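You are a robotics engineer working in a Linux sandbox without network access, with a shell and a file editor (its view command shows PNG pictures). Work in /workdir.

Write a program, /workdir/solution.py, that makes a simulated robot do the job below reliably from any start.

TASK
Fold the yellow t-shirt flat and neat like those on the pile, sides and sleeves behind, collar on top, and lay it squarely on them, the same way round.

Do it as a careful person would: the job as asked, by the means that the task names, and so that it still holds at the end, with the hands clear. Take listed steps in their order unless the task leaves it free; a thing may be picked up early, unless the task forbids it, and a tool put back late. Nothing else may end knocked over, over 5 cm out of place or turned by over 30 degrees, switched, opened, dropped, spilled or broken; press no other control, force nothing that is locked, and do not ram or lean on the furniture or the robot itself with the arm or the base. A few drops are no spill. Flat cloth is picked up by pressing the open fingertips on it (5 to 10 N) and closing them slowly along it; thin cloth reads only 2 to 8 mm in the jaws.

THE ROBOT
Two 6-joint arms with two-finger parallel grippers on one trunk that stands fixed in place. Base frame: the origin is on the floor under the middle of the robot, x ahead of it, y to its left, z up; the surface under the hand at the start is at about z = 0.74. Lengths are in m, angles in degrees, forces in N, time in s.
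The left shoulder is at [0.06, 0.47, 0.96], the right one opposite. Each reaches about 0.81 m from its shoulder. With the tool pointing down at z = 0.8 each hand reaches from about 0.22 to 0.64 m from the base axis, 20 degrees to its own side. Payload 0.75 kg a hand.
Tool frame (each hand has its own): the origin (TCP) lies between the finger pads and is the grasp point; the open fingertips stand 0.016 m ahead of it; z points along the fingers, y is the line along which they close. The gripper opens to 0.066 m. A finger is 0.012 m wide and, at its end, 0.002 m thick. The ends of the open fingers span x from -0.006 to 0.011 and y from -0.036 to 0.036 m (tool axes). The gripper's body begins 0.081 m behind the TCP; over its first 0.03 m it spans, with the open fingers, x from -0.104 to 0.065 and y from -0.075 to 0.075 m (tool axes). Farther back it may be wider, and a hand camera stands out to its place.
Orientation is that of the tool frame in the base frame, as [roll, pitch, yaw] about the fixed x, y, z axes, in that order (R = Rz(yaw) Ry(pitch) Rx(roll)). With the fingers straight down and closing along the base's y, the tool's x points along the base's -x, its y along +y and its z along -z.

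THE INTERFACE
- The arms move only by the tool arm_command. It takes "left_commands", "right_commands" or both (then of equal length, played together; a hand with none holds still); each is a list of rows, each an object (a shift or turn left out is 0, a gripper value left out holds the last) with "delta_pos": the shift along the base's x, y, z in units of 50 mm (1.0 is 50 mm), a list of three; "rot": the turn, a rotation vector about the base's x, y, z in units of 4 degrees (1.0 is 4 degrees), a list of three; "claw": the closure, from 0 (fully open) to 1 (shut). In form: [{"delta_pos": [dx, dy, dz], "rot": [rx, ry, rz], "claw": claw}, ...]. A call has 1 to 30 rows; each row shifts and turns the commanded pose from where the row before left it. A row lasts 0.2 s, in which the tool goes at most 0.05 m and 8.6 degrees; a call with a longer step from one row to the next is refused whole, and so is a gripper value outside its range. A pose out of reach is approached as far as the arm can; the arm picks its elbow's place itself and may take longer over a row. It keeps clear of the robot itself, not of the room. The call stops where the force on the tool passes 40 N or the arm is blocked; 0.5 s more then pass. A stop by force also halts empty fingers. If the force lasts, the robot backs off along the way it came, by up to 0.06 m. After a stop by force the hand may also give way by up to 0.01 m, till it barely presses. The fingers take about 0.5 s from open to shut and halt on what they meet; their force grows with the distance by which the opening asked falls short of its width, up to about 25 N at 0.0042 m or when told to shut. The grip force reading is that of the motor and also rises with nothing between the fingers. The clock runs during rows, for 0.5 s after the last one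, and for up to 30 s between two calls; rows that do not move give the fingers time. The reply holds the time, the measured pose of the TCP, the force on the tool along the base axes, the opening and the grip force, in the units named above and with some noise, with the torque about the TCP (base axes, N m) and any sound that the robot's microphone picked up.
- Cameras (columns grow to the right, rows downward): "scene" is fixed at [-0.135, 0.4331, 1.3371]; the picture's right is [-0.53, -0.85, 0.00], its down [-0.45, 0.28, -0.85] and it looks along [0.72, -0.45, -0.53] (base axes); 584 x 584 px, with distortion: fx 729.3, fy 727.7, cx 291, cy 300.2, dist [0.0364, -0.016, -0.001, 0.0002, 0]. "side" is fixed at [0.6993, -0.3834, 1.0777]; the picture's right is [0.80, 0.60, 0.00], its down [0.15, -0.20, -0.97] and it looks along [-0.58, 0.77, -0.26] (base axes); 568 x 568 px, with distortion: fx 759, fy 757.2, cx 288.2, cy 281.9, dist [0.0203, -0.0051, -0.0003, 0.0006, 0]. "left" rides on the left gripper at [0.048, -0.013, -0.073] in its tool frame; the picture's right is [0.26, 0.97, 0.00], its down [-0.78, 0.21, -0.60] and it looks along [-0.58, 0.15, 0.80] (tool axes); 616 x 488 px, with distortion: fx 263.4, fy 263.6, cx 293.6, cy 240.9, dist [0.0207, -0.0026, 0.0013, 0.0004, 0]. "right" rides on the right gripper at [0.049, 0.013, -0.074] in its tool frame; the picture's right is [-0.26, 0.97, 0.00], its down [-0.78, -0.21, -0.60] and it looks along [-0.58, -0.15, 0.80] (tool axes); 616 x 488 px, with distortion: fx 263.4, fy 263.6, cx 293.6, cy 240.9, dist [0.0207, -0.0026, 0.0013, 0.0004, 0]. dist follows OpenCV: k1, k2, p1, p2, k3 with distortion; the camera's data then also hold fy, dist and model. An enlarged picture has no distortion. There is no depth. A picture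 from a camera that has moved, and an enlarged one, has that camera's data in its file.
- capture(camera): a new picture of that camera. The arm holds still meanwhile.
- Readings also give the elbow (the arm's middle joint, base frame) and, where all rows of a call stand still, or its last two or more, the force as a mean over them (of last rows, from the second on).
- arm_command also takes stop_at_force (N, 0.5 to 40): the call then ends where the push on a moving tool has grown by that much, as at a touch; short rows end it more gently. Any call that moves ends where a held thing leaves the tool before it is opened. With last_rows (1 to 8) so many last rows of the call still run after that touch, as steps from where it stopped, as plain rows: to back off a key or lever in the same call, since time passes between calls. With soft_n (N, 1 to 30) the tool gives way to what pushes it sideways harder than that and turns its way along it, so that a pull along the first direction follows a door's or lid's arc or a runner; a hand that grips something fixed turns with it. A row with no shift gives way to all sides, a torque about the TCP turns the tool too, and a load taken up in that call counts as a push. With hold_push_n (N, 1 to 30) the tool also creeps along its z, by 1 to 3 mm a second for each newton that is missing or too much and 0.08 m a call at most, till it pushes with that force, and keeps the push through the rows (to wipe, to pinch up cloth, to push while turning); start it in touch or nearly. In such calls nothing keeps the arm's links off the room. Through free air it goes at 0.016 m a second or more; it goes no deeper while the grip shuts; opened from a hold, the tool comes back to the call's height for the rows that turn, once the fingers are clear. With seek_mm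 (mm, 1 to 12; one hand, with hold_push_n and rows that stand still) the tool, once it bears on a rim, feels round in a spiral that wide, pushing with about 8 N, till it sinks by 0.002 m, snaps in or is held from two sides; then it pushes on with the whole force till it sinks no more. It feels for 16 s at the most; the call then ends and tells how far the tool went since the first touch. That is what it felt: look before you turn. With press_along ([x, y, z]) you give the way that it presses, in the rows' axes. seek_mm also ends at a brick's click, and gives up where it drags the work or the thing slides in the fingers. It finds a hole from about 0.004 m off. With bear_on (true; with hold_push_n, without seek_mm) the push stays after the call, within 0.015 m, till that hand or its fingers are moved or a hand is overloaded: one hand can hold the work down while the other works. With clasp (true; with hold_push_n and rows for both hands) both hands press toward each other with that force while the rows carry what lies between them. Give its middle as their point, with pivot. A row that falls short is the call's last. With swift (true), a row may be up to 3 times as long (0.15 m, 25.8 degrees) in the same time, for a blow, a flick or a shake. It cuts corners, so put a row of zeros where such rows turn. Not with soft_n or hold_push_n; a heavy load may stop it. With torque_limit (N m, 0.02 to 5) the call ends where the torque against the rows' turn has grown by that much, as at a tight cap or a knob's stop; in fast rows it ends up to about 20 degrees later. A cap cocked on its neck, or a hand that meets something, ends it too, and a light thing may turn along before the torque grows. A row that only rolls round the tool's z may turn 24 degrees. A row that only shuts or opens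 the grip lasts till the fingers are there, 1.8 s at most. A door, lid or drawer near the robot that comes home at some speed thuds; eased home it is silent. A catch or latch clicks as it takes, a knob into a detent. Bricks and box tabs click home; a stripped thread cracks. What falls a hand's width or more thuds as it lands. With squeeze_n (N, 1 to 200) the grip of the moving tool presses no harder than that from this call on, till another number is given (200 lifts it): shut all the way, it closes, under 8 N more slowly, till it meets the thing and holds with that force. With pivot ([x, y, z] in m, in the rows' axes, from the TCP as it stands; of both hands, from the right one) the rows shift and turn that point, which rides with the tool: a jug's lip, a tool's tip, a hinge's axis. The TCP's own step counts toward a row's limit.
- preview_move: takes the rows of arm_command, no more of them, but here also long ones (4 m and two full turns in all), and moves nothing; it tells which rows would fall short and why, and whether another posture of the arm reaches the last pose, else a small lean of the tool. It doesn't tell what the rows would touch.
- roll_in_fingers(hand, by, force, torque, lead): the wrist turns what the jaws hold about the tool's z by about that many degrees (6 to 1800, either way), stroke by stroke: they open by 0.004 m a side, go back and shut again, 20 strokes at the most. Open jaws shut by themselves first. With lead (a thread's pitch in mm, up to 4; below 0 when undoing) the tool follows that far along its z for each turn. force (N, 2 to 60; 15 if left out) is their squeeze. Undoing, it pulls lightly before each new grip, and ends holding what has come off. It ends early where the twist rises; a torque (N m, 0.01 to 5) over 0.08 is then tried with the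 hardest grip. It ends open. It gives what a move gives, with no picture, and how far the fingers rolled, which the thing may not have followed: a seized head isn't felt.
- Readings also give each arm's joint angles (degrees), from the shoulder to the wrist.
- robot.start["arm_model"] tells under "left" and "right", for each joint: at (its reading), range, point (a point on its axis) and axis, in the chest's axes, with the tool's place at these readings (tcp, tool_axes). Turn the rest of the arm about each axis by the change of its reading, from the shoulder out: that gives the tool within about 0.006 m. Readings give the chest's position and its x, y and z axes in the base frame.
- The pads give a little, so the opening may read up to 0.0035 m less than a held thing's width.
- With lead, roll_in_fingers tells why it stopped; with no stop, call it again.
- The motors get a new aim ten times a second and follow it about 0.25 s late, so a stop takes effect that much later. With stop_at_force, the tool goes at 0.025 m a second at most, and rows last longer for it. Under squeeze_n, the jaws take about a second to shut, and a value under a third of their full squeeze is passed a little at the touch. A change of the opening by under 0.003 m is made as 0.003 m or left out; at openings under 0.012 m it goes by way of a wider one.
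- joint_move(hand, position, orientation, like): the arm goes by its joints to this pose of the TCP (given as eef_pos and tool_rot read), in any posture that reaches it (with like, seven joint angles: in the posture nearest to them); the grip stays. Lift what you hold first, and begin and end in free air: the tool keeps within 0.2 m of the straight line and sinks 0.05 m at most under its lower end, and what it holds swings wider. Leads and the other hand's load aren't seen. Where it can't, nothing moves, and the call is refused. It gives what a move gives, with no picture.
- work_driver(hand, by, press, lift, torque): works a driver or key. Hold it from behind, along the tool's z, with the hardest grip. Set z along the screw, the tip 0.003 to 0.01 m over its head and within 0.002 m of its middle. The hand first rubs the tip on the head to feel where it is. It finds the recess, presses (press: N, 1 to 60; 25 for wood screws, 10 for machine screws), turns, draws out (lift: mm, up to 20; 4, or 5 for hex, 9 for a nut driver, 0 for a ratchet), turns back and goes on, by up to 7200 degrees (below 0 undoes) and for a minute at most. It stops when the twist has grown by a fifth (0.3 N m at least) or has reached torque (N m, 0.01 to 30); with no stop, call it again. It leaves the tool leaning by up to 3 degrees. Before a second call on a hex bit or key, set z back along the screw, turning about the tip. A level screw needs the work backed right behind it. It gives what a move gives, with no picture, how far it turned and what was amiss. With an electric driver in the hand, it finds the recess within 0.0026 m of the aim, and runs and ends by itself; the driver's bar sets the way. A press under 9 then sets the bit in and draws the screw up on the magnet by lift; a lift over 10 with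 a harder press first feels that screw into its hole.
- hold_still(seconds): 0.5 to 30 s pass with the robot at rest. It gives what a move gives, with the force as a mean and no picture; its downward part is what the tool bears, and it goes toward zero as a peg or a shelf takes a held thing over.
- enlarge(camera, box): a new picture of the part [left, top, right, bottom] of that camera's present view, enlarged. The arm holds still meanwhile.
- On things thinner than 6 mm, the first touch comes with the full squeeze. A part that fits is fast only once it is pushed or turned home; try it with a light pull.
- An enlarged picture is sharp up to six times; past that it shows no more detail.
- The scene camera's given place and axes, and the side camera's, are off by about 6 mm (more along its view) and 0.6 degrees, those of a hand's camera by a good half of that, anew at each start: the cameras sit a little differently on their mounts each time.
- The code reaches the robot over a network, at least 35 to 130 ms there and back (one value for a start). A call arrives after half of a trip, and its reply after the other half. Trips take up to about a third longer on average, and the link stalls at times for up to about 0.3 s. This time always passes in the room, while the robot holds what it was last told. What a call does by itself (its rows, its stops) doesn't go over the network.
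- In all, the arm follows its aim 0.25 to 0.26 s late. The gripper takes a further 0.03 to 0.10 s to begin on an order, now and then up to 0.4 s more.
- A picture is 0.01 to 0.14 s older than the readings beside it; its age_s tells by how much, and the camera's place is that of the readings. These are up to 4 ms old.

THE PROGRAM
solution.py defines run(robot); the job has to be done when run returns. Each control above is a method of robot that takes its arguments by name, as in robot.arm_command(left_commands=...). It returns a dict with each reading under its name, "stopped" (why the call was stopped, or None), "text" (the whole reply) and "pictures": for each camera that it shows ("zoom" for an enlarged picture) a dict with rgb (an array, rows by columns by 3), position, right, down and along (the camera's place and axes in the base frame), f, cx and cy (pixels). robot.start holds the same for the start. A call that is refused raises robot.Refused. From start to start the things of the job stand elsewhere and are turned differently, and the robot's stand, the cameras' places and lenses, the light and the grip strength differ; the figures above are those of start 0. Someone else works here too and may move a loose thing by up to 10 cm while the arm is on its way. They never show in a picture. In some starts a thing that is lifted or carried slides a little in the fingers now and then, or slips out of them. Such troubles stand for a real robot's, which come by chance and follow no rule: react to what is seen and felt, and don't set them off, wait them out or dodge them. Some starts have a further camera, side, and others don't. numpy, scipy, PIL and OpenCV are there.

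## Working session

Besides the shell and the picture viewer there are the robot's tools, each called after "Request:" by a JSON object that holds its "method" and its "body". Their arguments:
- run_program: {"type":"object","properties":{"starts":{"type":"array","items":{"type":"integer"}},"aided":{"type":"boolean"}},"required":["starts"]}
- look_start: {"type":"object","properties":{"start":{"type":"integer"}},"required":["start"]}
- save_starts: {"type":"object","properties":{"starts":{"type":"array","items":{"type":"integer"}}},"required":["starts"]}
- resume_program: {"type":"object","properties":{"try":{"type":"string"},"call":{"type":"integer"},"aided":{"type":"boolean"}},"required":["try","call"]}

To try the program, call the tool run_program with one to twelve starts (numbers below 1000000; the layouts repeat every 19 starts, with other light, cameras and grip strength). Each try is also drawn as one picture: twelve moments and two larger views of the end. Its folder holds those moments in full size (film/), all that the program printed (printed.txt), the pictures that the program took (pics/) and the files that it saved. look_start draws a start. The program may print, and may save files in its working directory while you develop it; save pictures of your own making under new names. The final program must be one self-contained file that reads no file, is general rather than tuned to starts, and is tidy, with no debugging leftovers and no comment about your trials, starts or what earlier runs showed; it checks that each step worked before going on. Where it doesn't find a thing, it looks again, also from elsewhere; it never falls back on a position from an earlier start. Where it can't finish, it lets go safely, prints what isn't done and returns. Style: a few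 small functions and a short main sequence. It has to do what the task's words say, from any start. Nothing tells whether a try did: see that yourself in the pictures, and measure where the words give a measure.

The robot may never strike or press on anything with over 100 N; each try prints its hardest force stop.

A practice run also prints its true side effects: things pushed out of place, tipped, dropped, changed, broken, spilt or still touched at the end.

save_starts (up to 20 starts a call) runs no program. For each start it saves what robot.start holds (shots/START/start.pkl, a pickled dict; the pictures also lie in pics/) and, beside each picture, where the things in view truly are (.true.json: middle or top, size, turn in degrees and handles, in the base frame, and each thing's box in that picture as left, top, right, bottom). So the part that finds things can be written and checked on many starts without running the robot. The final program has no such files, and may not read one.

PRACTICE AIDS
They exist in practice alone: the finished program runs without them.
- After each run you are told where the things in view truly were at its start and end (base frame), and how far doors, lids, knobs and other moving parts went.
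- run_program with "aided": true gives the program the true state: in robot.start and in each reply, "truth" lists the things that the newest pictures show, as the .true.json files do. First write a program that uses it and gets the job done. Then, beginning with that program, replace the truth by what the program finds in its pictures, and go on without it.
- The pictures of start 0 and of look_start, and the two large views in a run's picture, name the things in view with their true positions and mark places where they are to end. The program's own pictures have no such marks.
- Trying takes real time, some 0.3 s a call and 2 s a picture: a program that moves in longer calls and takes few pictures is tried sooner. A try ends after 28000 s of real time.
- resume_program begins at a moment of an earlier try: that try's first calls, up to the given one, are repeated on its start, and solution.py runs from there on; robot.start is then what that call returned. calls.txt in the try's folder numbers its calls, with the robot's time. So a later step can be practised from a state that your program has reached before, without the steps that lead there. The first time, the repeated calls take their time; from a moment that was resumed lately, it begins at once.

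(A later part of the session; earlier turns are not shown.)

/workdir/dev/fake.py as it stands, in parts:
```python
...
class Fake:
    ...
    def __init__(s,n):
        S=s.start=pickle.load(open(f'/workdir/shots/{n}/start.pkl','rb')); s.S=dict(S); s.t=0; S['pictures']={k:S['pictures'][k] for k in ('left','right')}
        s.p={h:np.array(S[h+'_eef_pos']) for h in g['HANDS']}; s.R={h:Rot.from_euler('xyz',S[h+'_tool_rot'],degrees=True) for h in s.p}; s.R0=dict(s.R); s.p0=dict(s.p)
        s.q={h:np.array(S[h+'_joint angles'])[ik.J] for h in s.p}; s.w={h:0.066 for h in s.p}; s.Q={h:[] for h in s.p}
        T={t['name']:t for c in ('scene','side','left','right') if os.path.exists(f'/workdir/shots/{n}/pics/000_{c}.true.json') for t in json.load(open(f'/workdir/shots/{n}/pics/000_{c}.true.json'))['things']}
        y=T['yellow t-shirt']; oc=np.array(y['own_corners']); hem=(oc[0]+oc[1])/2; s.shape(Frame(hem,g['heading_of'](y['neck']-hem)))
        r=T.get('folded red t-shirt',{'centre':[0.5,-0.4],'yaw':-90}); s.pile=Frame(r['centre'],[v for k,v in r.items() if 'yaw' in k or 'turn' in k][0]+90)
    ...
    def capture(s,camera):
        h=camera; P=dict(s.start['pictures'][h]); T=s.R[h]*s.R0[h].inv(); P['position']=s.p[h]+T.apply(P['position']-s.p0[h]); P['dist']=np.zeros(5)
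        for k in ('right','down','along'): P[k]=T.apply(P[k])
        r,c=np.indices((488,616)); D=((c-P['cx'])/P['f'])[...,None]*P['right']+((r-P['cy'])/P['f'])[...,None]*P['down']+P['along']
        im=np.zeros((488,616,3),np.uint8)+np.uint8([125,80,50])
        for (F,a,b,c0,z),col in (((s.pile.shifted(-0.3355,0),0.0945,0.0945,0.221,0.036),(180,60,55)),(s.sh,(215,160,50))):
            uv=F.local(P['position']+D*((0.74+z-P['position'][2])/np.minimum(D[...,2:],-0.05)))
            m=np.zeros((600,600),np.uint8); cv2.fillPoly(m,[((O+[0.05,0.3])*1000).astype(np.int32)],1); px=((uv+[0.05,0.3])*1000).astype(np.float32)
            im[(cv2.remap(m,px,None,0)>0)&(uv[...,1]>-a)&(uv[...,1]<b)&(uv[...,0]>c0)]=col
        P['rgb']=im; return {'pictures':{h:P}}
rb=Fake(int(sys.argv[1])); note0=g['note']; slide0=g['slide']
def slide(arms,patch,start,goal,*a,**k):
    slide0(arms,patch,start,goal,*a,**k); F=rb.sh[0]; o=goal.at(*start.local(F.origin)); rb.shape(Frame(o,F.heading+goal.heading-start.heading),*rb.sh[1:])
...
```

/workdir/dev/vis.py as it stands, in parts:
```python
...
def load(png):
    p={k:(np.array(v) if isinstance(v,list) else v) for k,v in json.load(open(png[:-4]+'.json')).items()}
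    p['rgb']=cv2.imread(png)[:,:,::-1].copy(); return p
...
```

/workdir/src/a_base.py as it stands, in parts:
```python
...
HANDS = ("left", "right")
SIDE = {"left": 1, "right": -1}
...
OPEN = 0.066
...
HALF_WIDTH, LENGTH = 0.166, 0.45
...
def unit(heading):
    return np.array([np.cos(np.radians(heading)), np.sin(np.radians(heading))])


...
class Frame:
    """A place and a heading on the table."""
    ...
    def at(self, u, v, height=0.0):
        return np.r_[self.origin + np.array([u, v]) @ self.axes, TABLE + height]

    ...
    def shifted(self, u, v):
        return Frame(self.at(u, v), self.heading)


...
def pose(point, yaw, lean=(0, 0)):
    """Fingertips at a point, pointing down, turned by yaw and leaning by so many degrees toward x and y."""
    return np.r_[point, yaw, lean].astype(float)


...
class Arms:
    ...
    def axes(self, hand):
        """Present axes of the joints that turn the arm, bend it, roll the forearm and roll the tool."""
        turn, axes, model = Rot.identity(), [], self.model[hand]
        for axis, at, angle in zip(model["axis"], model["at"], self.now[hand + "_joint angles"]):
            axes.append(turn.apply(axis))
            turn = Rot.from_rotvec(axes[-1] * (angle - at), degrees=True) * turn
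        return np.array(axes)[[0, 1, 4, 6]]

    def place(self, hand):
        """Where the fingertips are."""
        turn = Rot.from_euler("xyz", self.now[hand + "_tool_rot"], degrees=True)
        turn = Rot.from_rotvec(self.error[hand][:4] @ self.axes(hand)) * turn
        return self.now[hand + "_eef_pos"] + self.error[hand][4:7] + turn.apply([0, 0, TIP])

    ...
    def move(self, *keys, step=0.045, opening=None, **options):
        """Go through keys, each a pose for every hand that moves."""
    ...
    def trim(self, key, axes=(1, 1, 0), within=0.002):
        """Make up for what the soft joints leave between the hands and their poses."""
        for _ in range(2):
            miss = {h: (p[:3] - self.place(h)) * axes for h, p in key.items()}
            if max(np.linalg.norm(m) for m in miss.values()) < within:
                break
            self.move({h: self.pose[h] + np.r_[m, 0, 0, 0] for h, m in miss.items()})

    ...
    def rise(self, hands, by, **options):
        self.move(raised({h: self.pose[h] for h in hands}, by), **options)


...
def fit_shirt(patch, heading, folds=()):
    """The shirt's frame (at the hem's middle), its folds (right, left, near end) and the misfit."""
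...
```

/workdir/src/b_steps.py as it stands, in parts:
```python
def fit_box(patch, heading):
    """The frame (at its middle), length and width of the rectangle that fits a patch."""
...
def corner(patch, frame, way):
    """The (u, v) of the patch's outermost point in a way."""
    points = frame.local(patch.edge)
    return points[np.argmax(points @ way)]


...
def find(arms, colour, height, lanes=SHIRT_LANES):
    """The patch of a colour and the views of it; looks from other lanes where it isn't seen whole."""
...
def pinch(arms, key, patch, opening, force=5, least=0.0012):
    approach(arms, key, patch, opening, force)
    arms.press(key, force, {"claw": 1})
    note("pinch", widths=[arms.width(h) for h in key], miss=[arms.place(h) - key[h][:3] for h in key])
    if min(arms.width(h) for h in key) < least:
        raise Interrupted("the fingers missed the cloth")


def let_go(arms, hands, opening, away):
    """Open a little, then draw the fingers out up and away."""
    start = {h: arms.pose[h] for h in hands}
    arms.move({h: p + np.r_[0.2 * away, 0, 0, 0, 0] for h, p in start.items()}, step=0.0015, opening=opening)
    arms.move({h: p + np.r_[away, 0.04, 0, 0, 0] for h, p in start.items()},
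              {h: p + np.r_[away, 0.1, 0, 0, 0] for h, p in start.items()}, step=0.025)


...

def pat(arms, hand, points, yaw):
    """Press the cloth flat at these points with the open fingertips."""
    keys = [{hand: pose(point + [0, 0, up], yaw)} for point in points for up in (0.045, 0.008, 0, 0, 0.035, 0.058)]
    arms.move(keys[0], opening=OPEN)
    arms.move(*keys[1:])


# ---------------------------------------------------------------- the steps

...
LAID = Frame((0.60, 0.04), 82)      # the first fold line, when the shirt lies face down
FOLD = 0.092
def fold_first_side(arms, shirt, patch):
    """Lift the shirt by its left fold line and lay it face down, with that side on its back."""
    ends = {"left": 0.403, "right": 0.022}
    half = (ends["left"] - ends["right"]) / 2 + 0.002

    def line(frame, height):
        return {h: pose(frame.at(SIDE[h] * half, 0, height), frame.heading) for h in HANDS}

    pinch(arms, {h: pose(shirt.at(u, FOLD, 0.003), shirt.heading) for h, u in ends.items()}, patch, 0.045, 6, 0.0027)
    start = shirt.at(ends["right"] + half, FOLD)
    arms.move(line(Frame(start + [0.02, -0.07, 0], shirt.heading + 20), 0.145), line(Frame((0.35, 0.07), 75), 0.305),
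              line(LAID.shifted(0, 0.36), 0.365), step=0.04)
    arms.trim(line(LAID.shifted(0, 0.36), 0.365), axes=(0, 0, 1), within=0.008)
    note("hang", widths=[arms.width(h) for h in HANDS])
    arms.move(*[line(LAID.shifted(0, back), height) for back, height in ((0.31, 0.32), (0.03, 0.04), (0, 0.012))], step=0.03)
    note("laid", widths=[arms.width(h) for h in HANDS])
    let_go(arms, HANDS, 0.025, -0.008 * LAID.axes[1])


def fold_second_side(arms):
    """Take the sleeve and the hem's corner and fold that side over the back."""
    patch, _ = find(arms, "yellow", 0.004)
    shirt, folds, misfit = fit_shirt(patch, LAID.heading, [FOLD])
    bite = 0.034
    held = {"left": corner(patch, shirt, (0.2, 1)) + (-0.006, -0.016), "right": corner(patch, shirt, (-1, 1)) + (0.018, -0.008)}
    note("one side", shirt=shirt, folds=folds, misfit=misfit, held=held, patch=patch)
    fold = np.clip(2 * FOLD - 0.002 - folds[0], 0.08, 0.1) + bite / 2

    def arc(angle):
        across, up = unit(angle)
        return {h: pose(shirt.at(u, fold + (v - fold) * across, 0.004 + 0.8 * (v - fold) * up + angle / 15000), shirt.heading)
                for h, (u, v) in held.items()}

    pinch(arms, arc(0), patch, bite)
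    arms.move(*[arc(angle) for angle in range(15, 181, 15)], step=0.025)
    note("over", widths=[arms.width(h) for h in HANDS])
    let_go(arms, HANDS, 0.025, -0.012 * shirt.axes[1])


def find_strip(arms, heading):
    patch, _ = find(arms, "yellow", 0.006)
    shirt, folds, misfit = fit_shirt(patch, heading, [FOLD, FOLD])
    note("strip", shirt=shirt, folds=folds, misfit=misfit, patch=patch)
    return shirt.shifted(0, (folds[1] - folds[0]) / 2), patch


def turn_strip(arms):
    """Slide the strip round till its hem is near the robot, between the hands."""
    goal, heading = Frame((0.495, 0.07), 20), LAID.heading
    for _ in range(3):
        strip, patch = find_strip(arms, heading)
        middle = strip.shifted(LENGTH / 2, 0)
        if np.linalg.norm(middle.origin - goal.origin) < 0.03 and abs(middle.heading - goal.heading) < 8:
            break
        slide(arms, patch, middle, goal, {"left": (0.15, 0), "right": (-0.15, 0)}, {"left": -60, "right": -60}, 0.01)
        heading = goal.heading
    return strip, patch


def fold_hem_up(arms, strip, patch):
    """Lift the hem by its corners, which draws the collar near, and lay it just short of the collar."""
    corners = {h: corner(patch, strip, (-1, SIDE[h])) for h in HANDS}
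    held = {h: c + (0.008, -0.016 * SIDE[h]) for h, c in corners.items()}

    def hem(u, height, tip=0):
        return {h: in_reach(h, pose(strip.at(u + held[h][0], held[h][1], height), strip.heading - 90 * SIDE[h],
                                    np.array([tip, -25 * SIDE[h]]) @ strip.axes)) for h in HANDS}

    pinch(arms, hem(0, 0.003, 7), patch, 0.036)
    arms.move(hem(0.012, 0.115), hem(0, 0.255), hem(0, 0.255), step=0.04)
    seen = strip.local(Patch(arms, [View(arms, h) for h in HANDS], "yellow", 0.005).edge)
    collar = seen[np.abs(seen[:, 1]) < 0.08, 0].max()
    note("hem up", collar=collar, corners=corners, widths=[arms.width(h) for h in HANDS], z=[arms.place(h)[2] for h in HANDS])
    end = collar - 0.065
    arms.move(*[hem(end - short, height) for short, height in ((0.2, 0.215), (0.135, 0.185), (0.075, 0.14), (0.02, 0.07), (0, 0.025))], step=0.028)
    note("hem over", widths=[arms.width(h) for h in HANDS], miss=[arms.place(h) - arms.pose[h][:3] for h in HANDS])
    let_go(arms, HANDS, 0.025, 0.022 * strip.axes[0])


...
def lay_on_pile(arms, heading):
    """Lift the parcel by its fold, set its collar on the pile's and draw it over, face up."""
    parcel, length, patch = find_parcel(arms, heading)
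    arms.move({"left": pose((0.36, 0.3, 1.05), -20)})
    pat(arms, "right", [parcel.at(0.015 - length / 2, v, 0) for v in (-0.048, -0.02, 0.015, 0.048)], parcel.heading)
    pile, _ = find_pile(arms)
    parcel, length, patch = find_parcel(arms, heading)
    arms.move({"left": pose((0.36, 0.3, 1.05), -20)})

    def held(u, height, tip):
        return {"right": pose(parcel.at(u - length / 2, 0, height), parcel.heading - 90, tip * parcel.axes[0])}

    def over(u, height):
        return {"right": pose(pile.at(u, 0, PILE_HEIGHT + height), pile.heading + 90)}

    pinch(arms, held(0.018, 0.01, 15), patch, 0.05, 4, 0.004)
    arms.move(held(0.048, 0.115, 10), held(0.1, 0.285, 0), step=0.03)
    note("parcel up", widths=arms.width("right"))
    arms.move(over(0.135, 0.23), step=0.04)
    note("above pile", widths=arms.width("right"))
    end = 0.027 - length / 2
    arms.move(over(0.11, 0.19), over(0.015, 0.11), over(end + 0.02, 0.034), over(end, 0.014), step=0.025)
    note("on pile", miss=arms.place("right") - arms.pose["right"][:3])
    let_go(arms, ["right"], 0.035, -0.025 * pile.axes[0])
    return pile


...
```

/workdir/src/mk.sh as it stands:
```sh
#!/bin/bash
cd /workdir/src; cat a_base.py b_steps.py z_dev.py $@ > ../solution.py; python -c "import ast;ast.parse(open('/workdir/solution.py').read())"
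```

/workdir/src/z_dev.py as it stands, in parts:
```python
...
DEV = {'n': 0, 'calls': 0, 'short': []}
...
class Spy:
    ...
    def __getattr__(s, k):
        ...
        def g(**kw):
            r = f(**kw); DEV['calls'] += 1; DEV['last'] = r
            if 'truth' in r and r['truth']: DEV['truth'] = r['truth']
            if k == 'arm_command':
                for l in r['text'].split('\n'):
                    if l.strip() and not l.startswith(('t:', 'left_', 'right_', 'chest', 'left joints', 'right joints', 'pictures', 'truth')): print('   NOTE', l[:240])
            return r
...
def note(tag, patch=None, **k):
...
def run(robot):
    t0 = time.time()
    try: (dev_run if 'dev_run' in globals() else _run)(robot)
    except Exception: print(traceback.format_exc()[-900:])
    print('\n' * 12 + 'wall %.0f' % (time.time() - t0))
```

```bash
cd /workdir/dev; ls ../runs/019_start7/ | tr '\n' ' '; python - <<'E'
import cv2,numpy as np,glob
R=[]
for s in (7,8,13):
    r=f'/workdir/runs/019_start{s}/'
    fs=sorted(glob.glob(r+'pics/*_left.png')); 
    row=[]
    a=cv2.imread(glob.glob(r+'map_09*')[0])[40:220,110:290]; row.append(cv2.resize(a,(420,420),interpolation=cv2.INTER_CUBIC))
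    for f in (glob.glob(r+'cam_side*_over.jpg')[0],glob.glob(r+'cam_scene*_over.jpg')[0]): row.append(cv2.resize(cv2.imread(f),(420,420)))
    row.append(cv2.resize(cv2.imread(fs[-5])[0:300,130:430],(420,420)))
    R.append(np.hstack(row))
cv2.imwrite('/workdir/pics/m.png',np.vstack(R))
E
```

```text
calls.txt cam_scene_04_hang.jpg cam_scene_05_laid.jpg cam_scene_08_over.jpg cam_side_04_hang.jpg cam_side_05_laid.jpg cam_side_08_over.jpg film film.png map_01_open.png map_02_open.png map_06_one_side.png map_09_strip.png map_10_strip.png pics printed.txt solution.py 
```

View /workdir/pics/m.png

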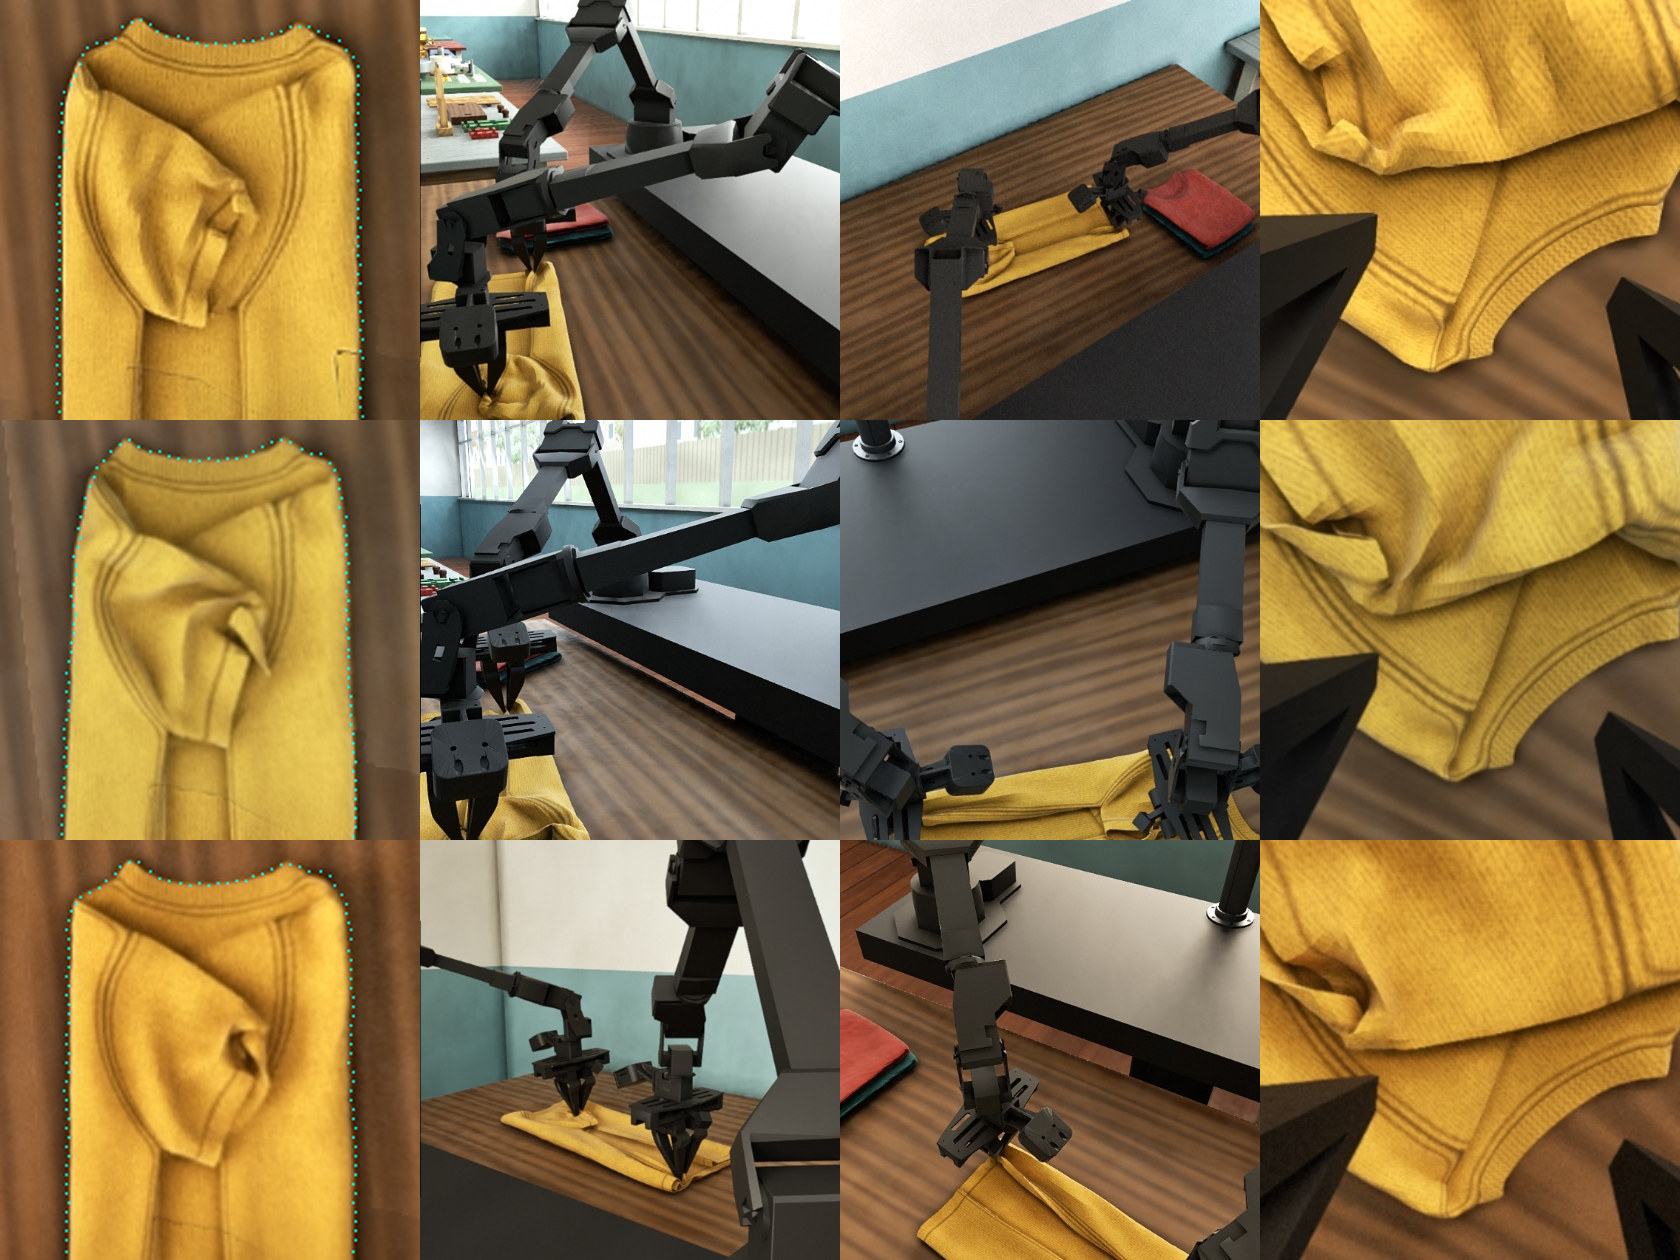

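```bash
cd /workdir/src; python - <<'E'
s=open('b_steps.py').read()
a=s.index('def fold_second_side'); b=s.index('def fold_hem_up')
s=s[:a]+'''def fold_second_side(arms):
    """Take the sleeve and the hem's corner and fold that side over the back."""
    patch, _ = find(arms, "yellow", 0.004)
    shirt, folds, misfit = fit_shirt(patch, LAID.heading, [FOLD])
    bite, inset, tip = {"in": (0.034, 0.016, 0), "edge": (0.034, 0.003, 3), "small": (0.024, 0.008, 2)}[V["pinch"]]
    held = {"left": corner(patch, shirt, (0.2, 1)) + (-0.006, -inset), "right": corner(patch, shirt, (-1, 1)) + (0.016, -min(inset, 0.008))}
    note("one side", shirt=shirt, folds=folds, misfit=misfit, held=held, patch=patch)
    fold = np.clip(2 * FOLD - 0.002 - folds[0], 0.08, 0.1) + bite / 2
    end = {"lift": 0.012, "sweep": 0.008, "high": 0.035}[V["release"]]

    def arc(angle):
        across, up = unit(angle)
        return {h: pose(shirt.at(u, fold + (v - fold) * across, 0.004 + 0.8 * (v - fold) * up + end * angle / 180), shirt.heading,
                        -tip * shirt.axes[1]) for h, (u, v) in held.items()}

    pinch(arms, arc(0), patch, bite)
    arms.move(*[arc(angle) for angle in range(15, 181, 15)], step=0.025)
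    note("over", widths=[arms.width(h) for h in HANDS], miss=[arms.place(h) - arms.pose[h][:3] for h in HANDS])
    if V["release"] == "sweep":
        arms.trim(arc(180), axes=(0, 0, 1), within=0.003)
        start = {h: arms.pose[h] for h in HANDS}
        arms.move({h: p + np.r_[-0.003 * shirt.axes[1], 0, 0, 0, 0] for h, p in start.items()}, step=0.0015, opening=0.02)
        arms.move({h: p + np.r_[-0.045 * shirt.axes[1], 0.003, 0, 0, 0] for h, p in start.items()}, step=0.01)
        note("swept", z=[arms.place(h)[2] for h in HANDS])
        arms.rise(HANDS, 0.08)
    else:
        let_go(arms, HANDS, 0.025, -0.02 * shirt.axes[1])
    if V["pat"]:
        strip, patch = find_strip(arms, LAID.heading)
        pat(arms, {"left": [strip.at(u, v) for u, v in ((0.40, -0.045), (0.37, -0.045), (0.335, -0.045), (0.335, -0.01), (0.30, -0.03), (0.30, 0.045), (0.35, 0.045), (0.39, 0.045))],
                   "right": [strip.at(u, v) for u, v in ((0.13, -0.045), (0.07, -0.045), (0.02, -0.045), (0.02, 0.045), (0.05, 0.045), (0.08, 0.045), (0.11, 0.045), (0.15, 0.045))]}, strip.heading)


def find_strip(arms, heading):
    """The frame at the hem's middle of the shirt with both sides folded in."""
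    patch, _ = find(arms, "yellow", 0.006)
    box, length, width = fit_box(patch, heading)
    note("strip", shirt=box, length=length, width=width, patch=patch)
    return box.shifted(-length / 2, 0), patch


def turn_strip(arms):
    """Slide the strip round till its hem is near the robot, between the hands."""
    goal, heading = Frame((0.52, 0.06), 18), LAID.heading
    for _ in range(3):
        strip, patch = find_strip(arms, heading)
        middle = strip.shifted(LENGTH / 2, 0)
        if np.linalg.norm(middle.origin - goal.origin) < 0.03 and abs(middle.heading - goal.heading) < 9:
            break
        slide(arms, patch, middle, goal, {"left": (0.13, 0), "right": (-0.15, 0)}, {"left": -60, "right": -60}, 0.01)
        heading = goal.heading
    return strip, patch


'''+s[b:]
a=s.index('def pat('); b=s.index('# ---------------------------------------------------------------- the steps')
s=s[:a]+'''def pat(arms, spots, yaw):
    """Press the cloth flat with the open fingertips, each hand at its spots."""
    keys = [{h: pose(point + [0, 0, up], yaw) for h, point in zip(spots, points)}
            for points in zip(*spots.values()) for up in (0.045, 0.008, 0, 0, 0.035, 0.058)]
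    arms.move(keys[0], opening=OPEN)
    arms.move(*keys[1:])


'''+s[b:]
s=s.replace('pat(arms, "right", [parcel.at(0.015 - length / 2, v, 0) for v in (-0.048, -0.02, 0.015, 0.048)], parcel.heading)','pat(arms, {"right": [parcel.at(0.015 - length / 2, v, 0) for v in (-0.048, -0.02, 0.015, 0.048)]}, parcel.heading)')
s=s.replace('c + (0.008, -0.016 * SIDE[h])','c + (V["hem_in"], -0.016 * SIDE[h])').replace('hem(0, 0.003, 7)','hem(0, 0.003, V["hem_tip"])').replace('end = collar - 0.065','end = collar - 0.057 - V["hem_in"]')
s=s.replace('''line(LAID.shifted(0, 0.36), 0.365)''','line(LAID.shifted(0, 0.385), 0.36)').replace('((0.31, 0.32), (0.03, 0.04), (0, 0.012))','((0.33, 0.32), (0.03, 0.042), (0, 0.012))')
open('b_steps.py','w').write(s)
import pickle,glob
K={}
for n in range(39):
    K[tuple(round(float(x),3) for x in pickle.load(open(f'/workdir/shots/{n}/start.pkl','rb'))['pictures']['scene']['position'])]=n
s=open('z_dev.py').read()
s=s.replace("DEV = {","V = {}\nSTARTS = %r\n_log = open('log.txt', 'w')\n_print = print\ndef print(*a): _print(*a, file=_log, flush=True)\nDEV = {"%K)
s=s.replace('''    t0 = time.time()
''','''    t0 = time.time()
    try: DEV['start'] = STARTS.get(tuple(round(float(x), 3) for x in robot.start['pictures']['scene']['position']))
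    except Exception: DEV['start'] = None
    if 'variants' in globals(): V.update(variants(DEV['start']))
    print('V', V)
''')
s=s.replace("except Exception: print(traceback.format_exc()[-900:])\n    print('\\n' * 12 + 'wall %.0f' % (time.time() - t0))","except Exception as e: print(traceback.format_exc()[-1500:]); _print('EXC', repr(e)[:100])\n    print('wall %.0f' % (time.time() - t0))")
open('z_dev.py','w').write(s)
E
cat > v1.py <<'E'
def variants(n):
    S=[0,1,3,4,5,6,9,10,12,14,16,17]; i=S.index(n) if n in S else 0
    return dict(pinch=['in','edge','small'][i%3],release=['lift','sweep','high','sweep'][i//3],pat=i>=9,hem_in=[0.008,0.004,0.02,0.008][i%4],hem_tip=[7,4,0,3][i%4])
E
./mk.sh v1.py; cd ../dev; sed -i "s/S\['pictures'\]={k:S\['pictures'\]\[k\] for k in ('left','right')}/S['pictures']={k:S['pictures'][k] for k in ('left','right','scene')}/; s/^rb=Fake(int(sys.argv\[1\]));/g['SNAP']=(); rb=Fake(int(sys.argv[1]));/" fake.py; python fake.py 14; tail -n 4 /tmp/fk/log.txt | cut -c1-200; head -1 /tmp/fk/log.txt
```

```text
left [ 21. -17.  45.  -4.  10. -60.] [ 60.  64. 120.  27. 112. 130.]
right [ -3. -12.  45. -13.  31. -96.] [ 70.  64. 135.  42. 111. 140.]
#141 t159 above pile: widths=0.0045
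#142 t163 on pile: miss=[0.0,0.0,0.0]
#150 t170 result: shirt=(0.418 -0.440 -24.0) length=0.2117 width=0.1773 off=[0.0,0.0003] turn=-0.0418
wall 7
V {'pinch': 'in', 'release': 'sweep', 'pat': True, 'hem_in': 0.004, 'hem_tip': 4}
```

```bash
cd /workdir && cat src/a_base.py
```

```text
"""Fold the yellow t-shirt like those on the pile and lay it on them.

The shirt is lifted by one fold line and laid face down, the other side is folded in, the hem is
folded up, and the parcel is turned over onto the pile. The hand cameras measure before each step.
Lengths are in m and angles in degrees. On the shirt, u runs from the hem to the collar, v to the left.
"""
import cv2
import numpy as np
from scipy.optimize import least_squares
from scipy.spatial.transform import Rotation as Rot

HANDS = ("left", "right")
SIDE = {"left": 1, "right": -1}
SHOULDER = {"left": np.array([0.06, 0.47, 0.96]), "right": np.array([0.06, -0.47, 0.96])}
TABLE = 0.74
TIP = 0.016                 # fingertips ahead of the TCP
OPEN = 0.066
WRIST, WRIST_REACH = 0.216, 0.58
DOWN = [0, 0, -1]

HALF_OUTLINE = np.array([(0, 0.166), (0.261, 0.166), (0.246, 0.203), (0.341, 0.262), (0.398, 0.168),
                         (0.439, 0.064), (0.450, 0.056), (0.439, 0.033), (0.435, 0)])
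OUTLINE = np.vstack([HALF_OUTLINE, HALF_OUTLINE[-2::-1] * [1, -1]])
HALF_WIDTH, LENGTH = 0.166, 0.45
PILE_LENGTH, PILE_WIDTH, PILE_HEIGHT = 0.229, 0.189, 0.042

CELL, MAP_CORNER, MAP_SHAPE = 0.002, np.array([0.1, -0.8]), (400, 750)
FINGERS = [[(-1.3, 0.18), (-0.36, -0.22), (-0.2, -0.12), (-0.37, 1), (-1.3, 1)],
           [(0.25, -0.4), (1.3, -0.43), (1.3, 1), (0.78, 1), (0.25, -0.19)]]   # in the right camera's view


class Failed(Exception):
    """The job can't be finished."""


class Interrupted(Exception):
    """A move ended early, or the shirt no longer lies where it was measured."""


def unit(heading):
    return np.array([np.cos(np.radians(heading)), np.sin(np.radians(heading))])


def heading_of(vector):
    return np.degrees(np.arctan2(vector[1], vector[0]))


class Frame:
    """A place and a heading on the table."""

    def __init__(self, origin, heading):
        self.origin, self.heading = np.array(origin[:2], float), heading
        self.axes = np.array([unit(heading), unit(heading + 90)])

    def at(self, u, v, height=0.0):
        return np.r_[self.origin + np.array([u, v]) @ self.axes, TABLE + height]

    def local(self, points):
        return (np.asarray(points)[..., :2] - self.origin) @ self.axes.T

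    def shifted(self, u, v):
        return Frame(self.at(u, v), self.heading)


# ---------------------------------------------------------------- moving

def pose(point, yaw, lean=(0, 0)):
    """Fingertips at a point, pointing down, turned by yaw and leaning by so many degrees toward x and y."""
    return np.r_[point, yaw, lean].astype(float)


def rotation(p):
    return Rot.from_rotvec([p[5], -p[4], 0], degrees=True) * Rot.from_euler("yz", [180, p[3]], degrees=True)


def in_reach(hand, p, way=None):
    """The pose, leaning away from the shoulder (along a way, if given) as far as the arm needs."""
    out = p[:2] - SHOULDER[hand][:2]
    way = out / np.linalg.norm(out) if way is None else way * np.sign(way @ out)
    p = p.copy()
    for _ in range(50):
        if np.linalg.norm(p[:3] - WRIST * rotation(p).apply([0, 0, 1]) - SHOULDER[hand]) <= WRIST_REACH:
            break
        p[4:] += way
    return p


def raised(key, by):
    return {h: p + [0, 0, by, 0, 0, 0] for h, p in key.items()}


class Arms:
    """Moves the hands through true poses, allowing for what their readings are off by."""

    def __init__(self, robot):
        self.robot, self.now = robot, robot.start
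        self.model = robot.start["arm_model"]
        self.error = {h: np.zeros(10) for h in HANDS}   # four joint angles, TCP shift, camera shift
        self.aim, self.pose = {}, {}
        for h in HANDS:
            self.settle(h)

    def axes(self, hand):
        """Present axes of the joints that turn the arm, bend it, roll the forearm and roll the tool."""
        turn, axes, model = Rot.identity(), [], self.model[hand]
        for axis, at, angle in zip(model["axis"], model["at"], self.now[hand + "_joint angles"]):
            axes.append(turn.apply(axis))
            turn = Rot.from_rotvec(axes[-1] * (angle - at), degrees=True) * turn
        return np.array(axes)[[0, 1, 4, 6]]

    def place(self, hand):
        """Where the fingertips are."""
        turn = Rot.from_euler("xyz", self.now[hand + "_tool_rot"], degrees=True)
        turn = Rot.from_rotvec(self.error[hand][:4] @ self.axes(hand)) * turn
        return self.now[hand + "_eef_pos"] + self.error[hand][4:7] + turn.apply([0, 0, TIP])

    def width(self, hand):
        return self.now[hand + "_grip_width"]

    def settle(self, hand):
        """Go on from where the hand is read to be."""
        turn = Rot.from_euler("xyz", self.now[hand + "_tool_rot"], degrees=True)
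        self.aim[hand] = np.array(self.now[hand + "_eef_pos"]), turn
        z = turn.apply([0, 0, 1])
        p = pose(self.place(hand), 0, unit(heading_of(z)) * np.degrees(np.arccos(min(-z[2], 1))))
        yaw = (rotation(p).inv() * turn).as_rotvec(degrees=True)[2]
        last = self.pose[hand][3] if hand in self.pose else 0
        p[3] = last + (180 - yaw - last) % 360 - 180
        self.pose[hand] = p

    def send(self, rows, **options):
        self.now = self.robot.arm_command(**{h + "_commands": r for h, r in rows.items()}, **options)
        if self.now["stopped"] or "out of reach" in self.now["text"]:
            for h in rows:
                self.settle(h)
            raise Interrupted(self.now["stopped"] or "a pose was out of reach")

    def row(self, hand, p, opening):
        place = p[:3] - rotation(p).apply([0, 0, TIP]) - self.error[hand][4:7]
        turn = Rot.from_rotvec(-self.error[hand][:4] @ self.axes(hand)) * rotation(p)
        (last_place, last_turn), self.aim[hand], self.pose[hand] = self.aim[hand], (place, turn), p
        shift, spin = place - last_place, (turn * last_turn.inv()).as_rotvec(degrees=True)
        return {"delta_pos": (shift / 0.05).tolist(), "rot": (spin / 4).tolist(),
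                **({} if opening is None else {"claw": 1 - opening / OPEN})}

    def move(self, *keys, step=0.045, opening=None, **options):
        """Go through keys, each a pose for every hand that moves."""
        rows = {h: [] for h in keys[0]}
        for key in keys:
            ends = {h: (self.pose[h], in_reach(h, p)) for h, p in key.items()}
            count = max(int(max(np.linalg.norm((b - a)[:3]) / step, np.linalg.norm((b - a)[3:]) / 7)) + 1
                        for a, b in ends.values())
            for h, (a, b) in ends.items():
                rows[h] += [self.row(h, a + (b - a) * (i + 1) / count, opening) for i in range(count)]
        rows = split_long(rows)
        for i in range(0, len(rows[h]), 30):
            self.send({h: r[i:i + 30] for h, r in rows.items()}, **options)

    def trim(self, key, axes=(1, 1, 0), within=0.002):
        """Make up for what the soft joints leave between the hands and their poses."""
        for _ in range(2):
            miss = {h: (p[:3] - self.place(h)) * axes for h, p in key.items()}
            if max(np.linalg.norm(m) for m in miss.values()) < within:
                break
            self.move({h: self.pose[h] + np.r_[m, 0, 0, 0] for h, m in miss.items()})

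    def press(self, hands, force, row=None, count=1):
        self.send({h: [row or {}] * count for h in hands}, hold_push_n=force, press_along=DOWN)
        self.level(hands)

    def level(self, hands):
        """Go on from the height that pressing has led to."""
        for h in hands:
            self.aim[h][0][2] = self.now[h + "_eef_pos"][2]
            self.pose[h][2] = self.place(h)[2]

    def touch(self, hands, force):
        """Creep down till the fingers bear on what is under them."""
        for count in (4, 2, 2, 2, 2):
            before = {h: self.place(h)[2] for h in hands}
            self.press(hands, force, count=count)
            if all(before[h] - self.place(h)[2] < 0.0015 and self.now[h + "_wrist_force"][2] > force for h in hands):
                break

    def rise(self, hands, by, **options):
        self.move(raised({h: self.pose[h] for h in hands}, by), **options)


def split_long(rows):
    """The same rows, each halved where one hand's is longer than a row may be."""
    out = {h: [] for h in rows}
    for both in zip(*rows.values()):
        parts = 1 + int(max(max(np.linalg.norm(r["delta_pos"]), np.linalg.norm(r["rot"]) / 2.1) for r in both))
        for h, r in zip(rows, both):
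            out[h] += [{**r, **{k: [x / parts for x in r[k]] for k in ("delta_pos", "rot")}}] * parts
    return out


# ---------------------------------------------------------------- seeing

class View:
    """A hand camera's picture, sorted by colour, with the readings that go with it."""

    def __init__(self, arms, hand):
        self.hand, self.axes, self.tcp = hand, arms.axes(hand), np.array(arms.now[hand + "_eef_pos"])
        picture = arms.robot.capture(camera=hand)["pictures"][hand]
        self.position = np.array(picture["position"])
        self.frame = np.array([picture[k] for k in ("right", "down", "along")])
        self.lens = np.array([[picture["f"], 0, picture["cx"]], [0, picture.get("fy", picture["f"]), picture["cy"]], [0, 0, 1]])
        self.dist = np.array(picture.get("dist", np.zeros(5)), float)
        r, g, b = cv2.split(np.log(cv2.GaussianBlur(picture["rgb"].astype(np.float32), (0, 0), 0.8) + 6))
        fingers = np.zeros(r.shape, np.uint8)
        for finger in FINGERS:
            corners = np.array(finger) * [-SIDE[hand], 1] * picture["f"] + self.lens[:2, 2]
            cv2.fillPoly(fingers, [corners.astype(np.int32)], 1)
        yellow = (g - b > 0.45) & (g - b - 1.4 * (r - g) > 0.25)
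        red = (r - g > 0.5) & (r - 2 * g + b > 0.35)
        teal = g - r > 0.35
        wood = (g - b > 0.14) & (r - g > 0.12) & (r > np.log(45)) & ~yellow & ~red
        self.colour = {"yellow": yellow, "red": red}
        self.other = {"yellow": (wood | teal) & (fingers == 0), "red": (wood | teal) & (fingers == 0)}

    def camera(self, error):
        """The camera's true place and axes."""
        turn = Rot.from_rotvec(error[:4] @ self.axes)
        place = self.tcp + error[4:7] + turn.apply(self.position - self.tcp + error[7:] @ self.frame)
        return place, turn.apply(self.frame)

    def edge_rays(self):
        """Rays, in the camera's axes, to where yellow cloth borders on the table."""
        mask = cv2.morphologyEx(self.colour["yellow"].astype(np.uint8), cv2.MORPH_OPEN, np.ones((3, 3), np.uint8))
        found = cv2.findContours(mask, cv2.RETR_EXTERNAL, cv2.CHAIN_APPROX_NONE)[0]
        pixels = [np.zeros((0, 2))]
        for line in (c[:, 0].astype(float) for c in found if cv2.contourArea(c) > 200):
            out = (np.roll(line, -3, 0) - np.roll(line, 3, 0))[:, ::-1] * [-1, 1]
            out /= np.linalg.norm(out, axis=1, keepdims=True) + 1e-9
            col, row = np.round(line + 5 * out).astype(int).T + 6
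            pixels.append((line + 0.5 * out)[np.pad(self.other["yellow"], 6)[row, col]])
        pixels = np.vstack(pixels)[::6]
        if not len(pixels):
            return np.zeros((0, 3))
        return np.c_[cv2.undistortPoints(pixels[:, None], self.lens, self.dist)[:, 0], np.ones(len(pixels))]

    def votes(self, error, colour, height):
        """A map of the plane at this height: above 0 where it shows the colour, below where it doesn't."""
        place, frame = self.camera(error)
        x, y = (np.indices(MAP_SHAPE, np.float32).T * CELL + (MAP_CORNER - place[:2]).astype(np.float32)).T
        drop = TABLE + height - place[2]
        right, down, along = (a[0] * x + a[1] * y + a[2] * drop for a in frame)
        a, b = right / np.maximum(along, 1e-3), down / np.maximum(along, 1e-3)
        r2 = np.minimum(a * a + b * b, 4)
        bulge = 1 + self.dist[0] * r2 + self.dist[1] * r2 * r2
        col, row = (np.clip(c * bulge * self.lens[i, i] + self.lens[i, 2], -9, 9999).astype(np.float32)
                    for i, c in enumerate((a, b)))
        seen = self.colour[colour].astype(np.float32) - self.other[colour]
        return cv2.remap(seen, col, row, cv2.INTER_LINEAR) * (drop ** 2 / (drop ** 2 + x * x + y * y)) ** 4


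class Patch:
    """The largest patch of a colour in some views, as seen from above."""

    def __init__(self, arms, views, colour, height):
        self.colour, self.height = colour, height
        votes = sum(v.votes(arms.error[v.hand], colour, height) for v in views)
        mask = cv2.morphologyEx((votes > 0).astype(np.uint8), cv2.MORPH_OPEN, np.ones((3, 3), np.uint8))
        found = cv2.findContours(mask, cv2.RETR_EXTERNAL, cv2.CHAIN_APPROX_NONE)[0]
        line = max(found, key=cv2.contourArea, default=np.zeros((1, 1, 2), np.int32))
        self.mask = cv2.drawContours(np.zeros_like(mask), [line], -1, 1, cv2.FILLED)
        self.area = self.mask.sum() * CELL ** 2
        self.centre = np.argwhere(self.mask).mean(0) * CELL + MAP_CORNER
        self.clear = (votes < 0).astype(np.uint8) & (1 - self.mask)
        sure = cv2.dilate(self.clear, np.ones((7, 7), np.uint8))[line[:, 0, 1], line[:, 0, 0]] > 0
        self.edge = line[sure, 0, ::-1] * CELL + MAP_CORNER
        self.whole = self.area > 0.015 and sure.mean() > 0.85

    def moved(self, arms, views):
        """Whether newer views show the patch's edge elsewhere."""
        votes = sum(v.votes(arms.error[v.hand], self.colour, self.height) for v in views)
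        margin = np.ones((13, 13), np.uint8)
        wrong = (votes > 0.1) & (cv2.erode(self.clear, margin) == 1) | (votes < -0.1) & (cv2.erode(self.mask, margin) == 1)
        return wrong.sum() * CELL ** 2 > 0.0006


def outside(points, polygon=OUTLINE):
    """How far each point lies outside the polygon."""
    sides = np.roll(polygon, -1, 0) - polygon
    off = points[:, None] - polygon
    off = off - np.clip((off * sides).sum(2) / (sides ** 2).sum(1), 0, 1)[..., None] * sides
    nearest = np.linalg.norm(off, axis=2).argmin(1)
    off, side = off[np.arange(len(points)), nearest], sides[nearest]
    return np.linalg.norm(off, axis=1) * np.sign(side[:, 0] * off[:, 1] - side[:, 1] * off[:, 0])


def fit_shirt(patch, heading, folds=()):
    """The shirt's frame (at the hem's middle), its folds (right, left, near end) and the misfit."""
    points = patch.edge[::3]

    def misfit(x):
        u, v = (uv := Frame(x, x[2]).local(points)).T
        return np.max([outside(uv)] + [past - at for past, at in zip((-v, v, -u), x[3:])], axis=0)

    u, v = Frame((0, 0), heading).local(points).T
    middle = v.min() + folds[0] if len(folds) else (v.min() + v.max()) / 2
    start = np.r_[Frame((0, 0), heading).at(u.max() - LENGTH, middle)[:2], heading, folds]
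    scale = [0.01, 0.01, 2] + [0.01] * len(folds)
    x = least_squares(lambda x: np.r_[misfit(x), 0.05 * (x - start)[3:]], start, x_scale=scale, loss="soft_l1", f_scale=0.003).x
    return Frame(x, x[2]), x[3:], np.percentile(np.abs(misfit(x)), 90)


def calibrate(arms, sightings):
    """Find what each hand's readings are off by, from (frame, views) of the shirt lying open."""
    spread = np.tile(np.r_[np.radians([1.5, 1.5, 2.5, 2.5]), [0.003] * 3, 0.003, 0.003, 0.007], 2)
    seen = [(i, v, v.edge_rays()) for i, (_, views) in enumerate(sightings) for v in views]

    def misfit(x):
        error, out = dict(zip(HANDS, (x[:20] * spread).reshape(2, 10))), []
        for i, view, rays in seen:
            (place, frame), shirt = view.camera(error[view.hand]), sightings[i][0]
            du, dv, turn = x[20 + 3 * i:23 + 3 * i]
            rays = rays @ frame
            ahead = rays * ((TABLE + 0.003 - place[2]) / np.minimum(rays[:, 2:], -0.05))
            uv = Frame(shirt.at(du / 100, dv / 100), shirt.heading + turn).local(place + ahead)
            out.append(outside(uv) / np.linalg.norm(ahead, axis=1) / 0.012)
        return np.concatenate(out)

    def cost(x, soft):
        off = misfit(x)
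        return np.r_[off / (1 + (off / soft) ** 2) ** 0.25, x[:20], x[20:] / 20]

    x = np.zeros(20 + 3 * len(sightings))
    for soft in (3, 0.4):
        x = least_squares(cost, x, args=(soft,), max_nfev=8).x
    arms.error = dict(zip(HANDS, (x[:20] * spread).reshape(2, 10)))
    return np.percentile(np.abs(misfit(x)), 80) * 0.012
```

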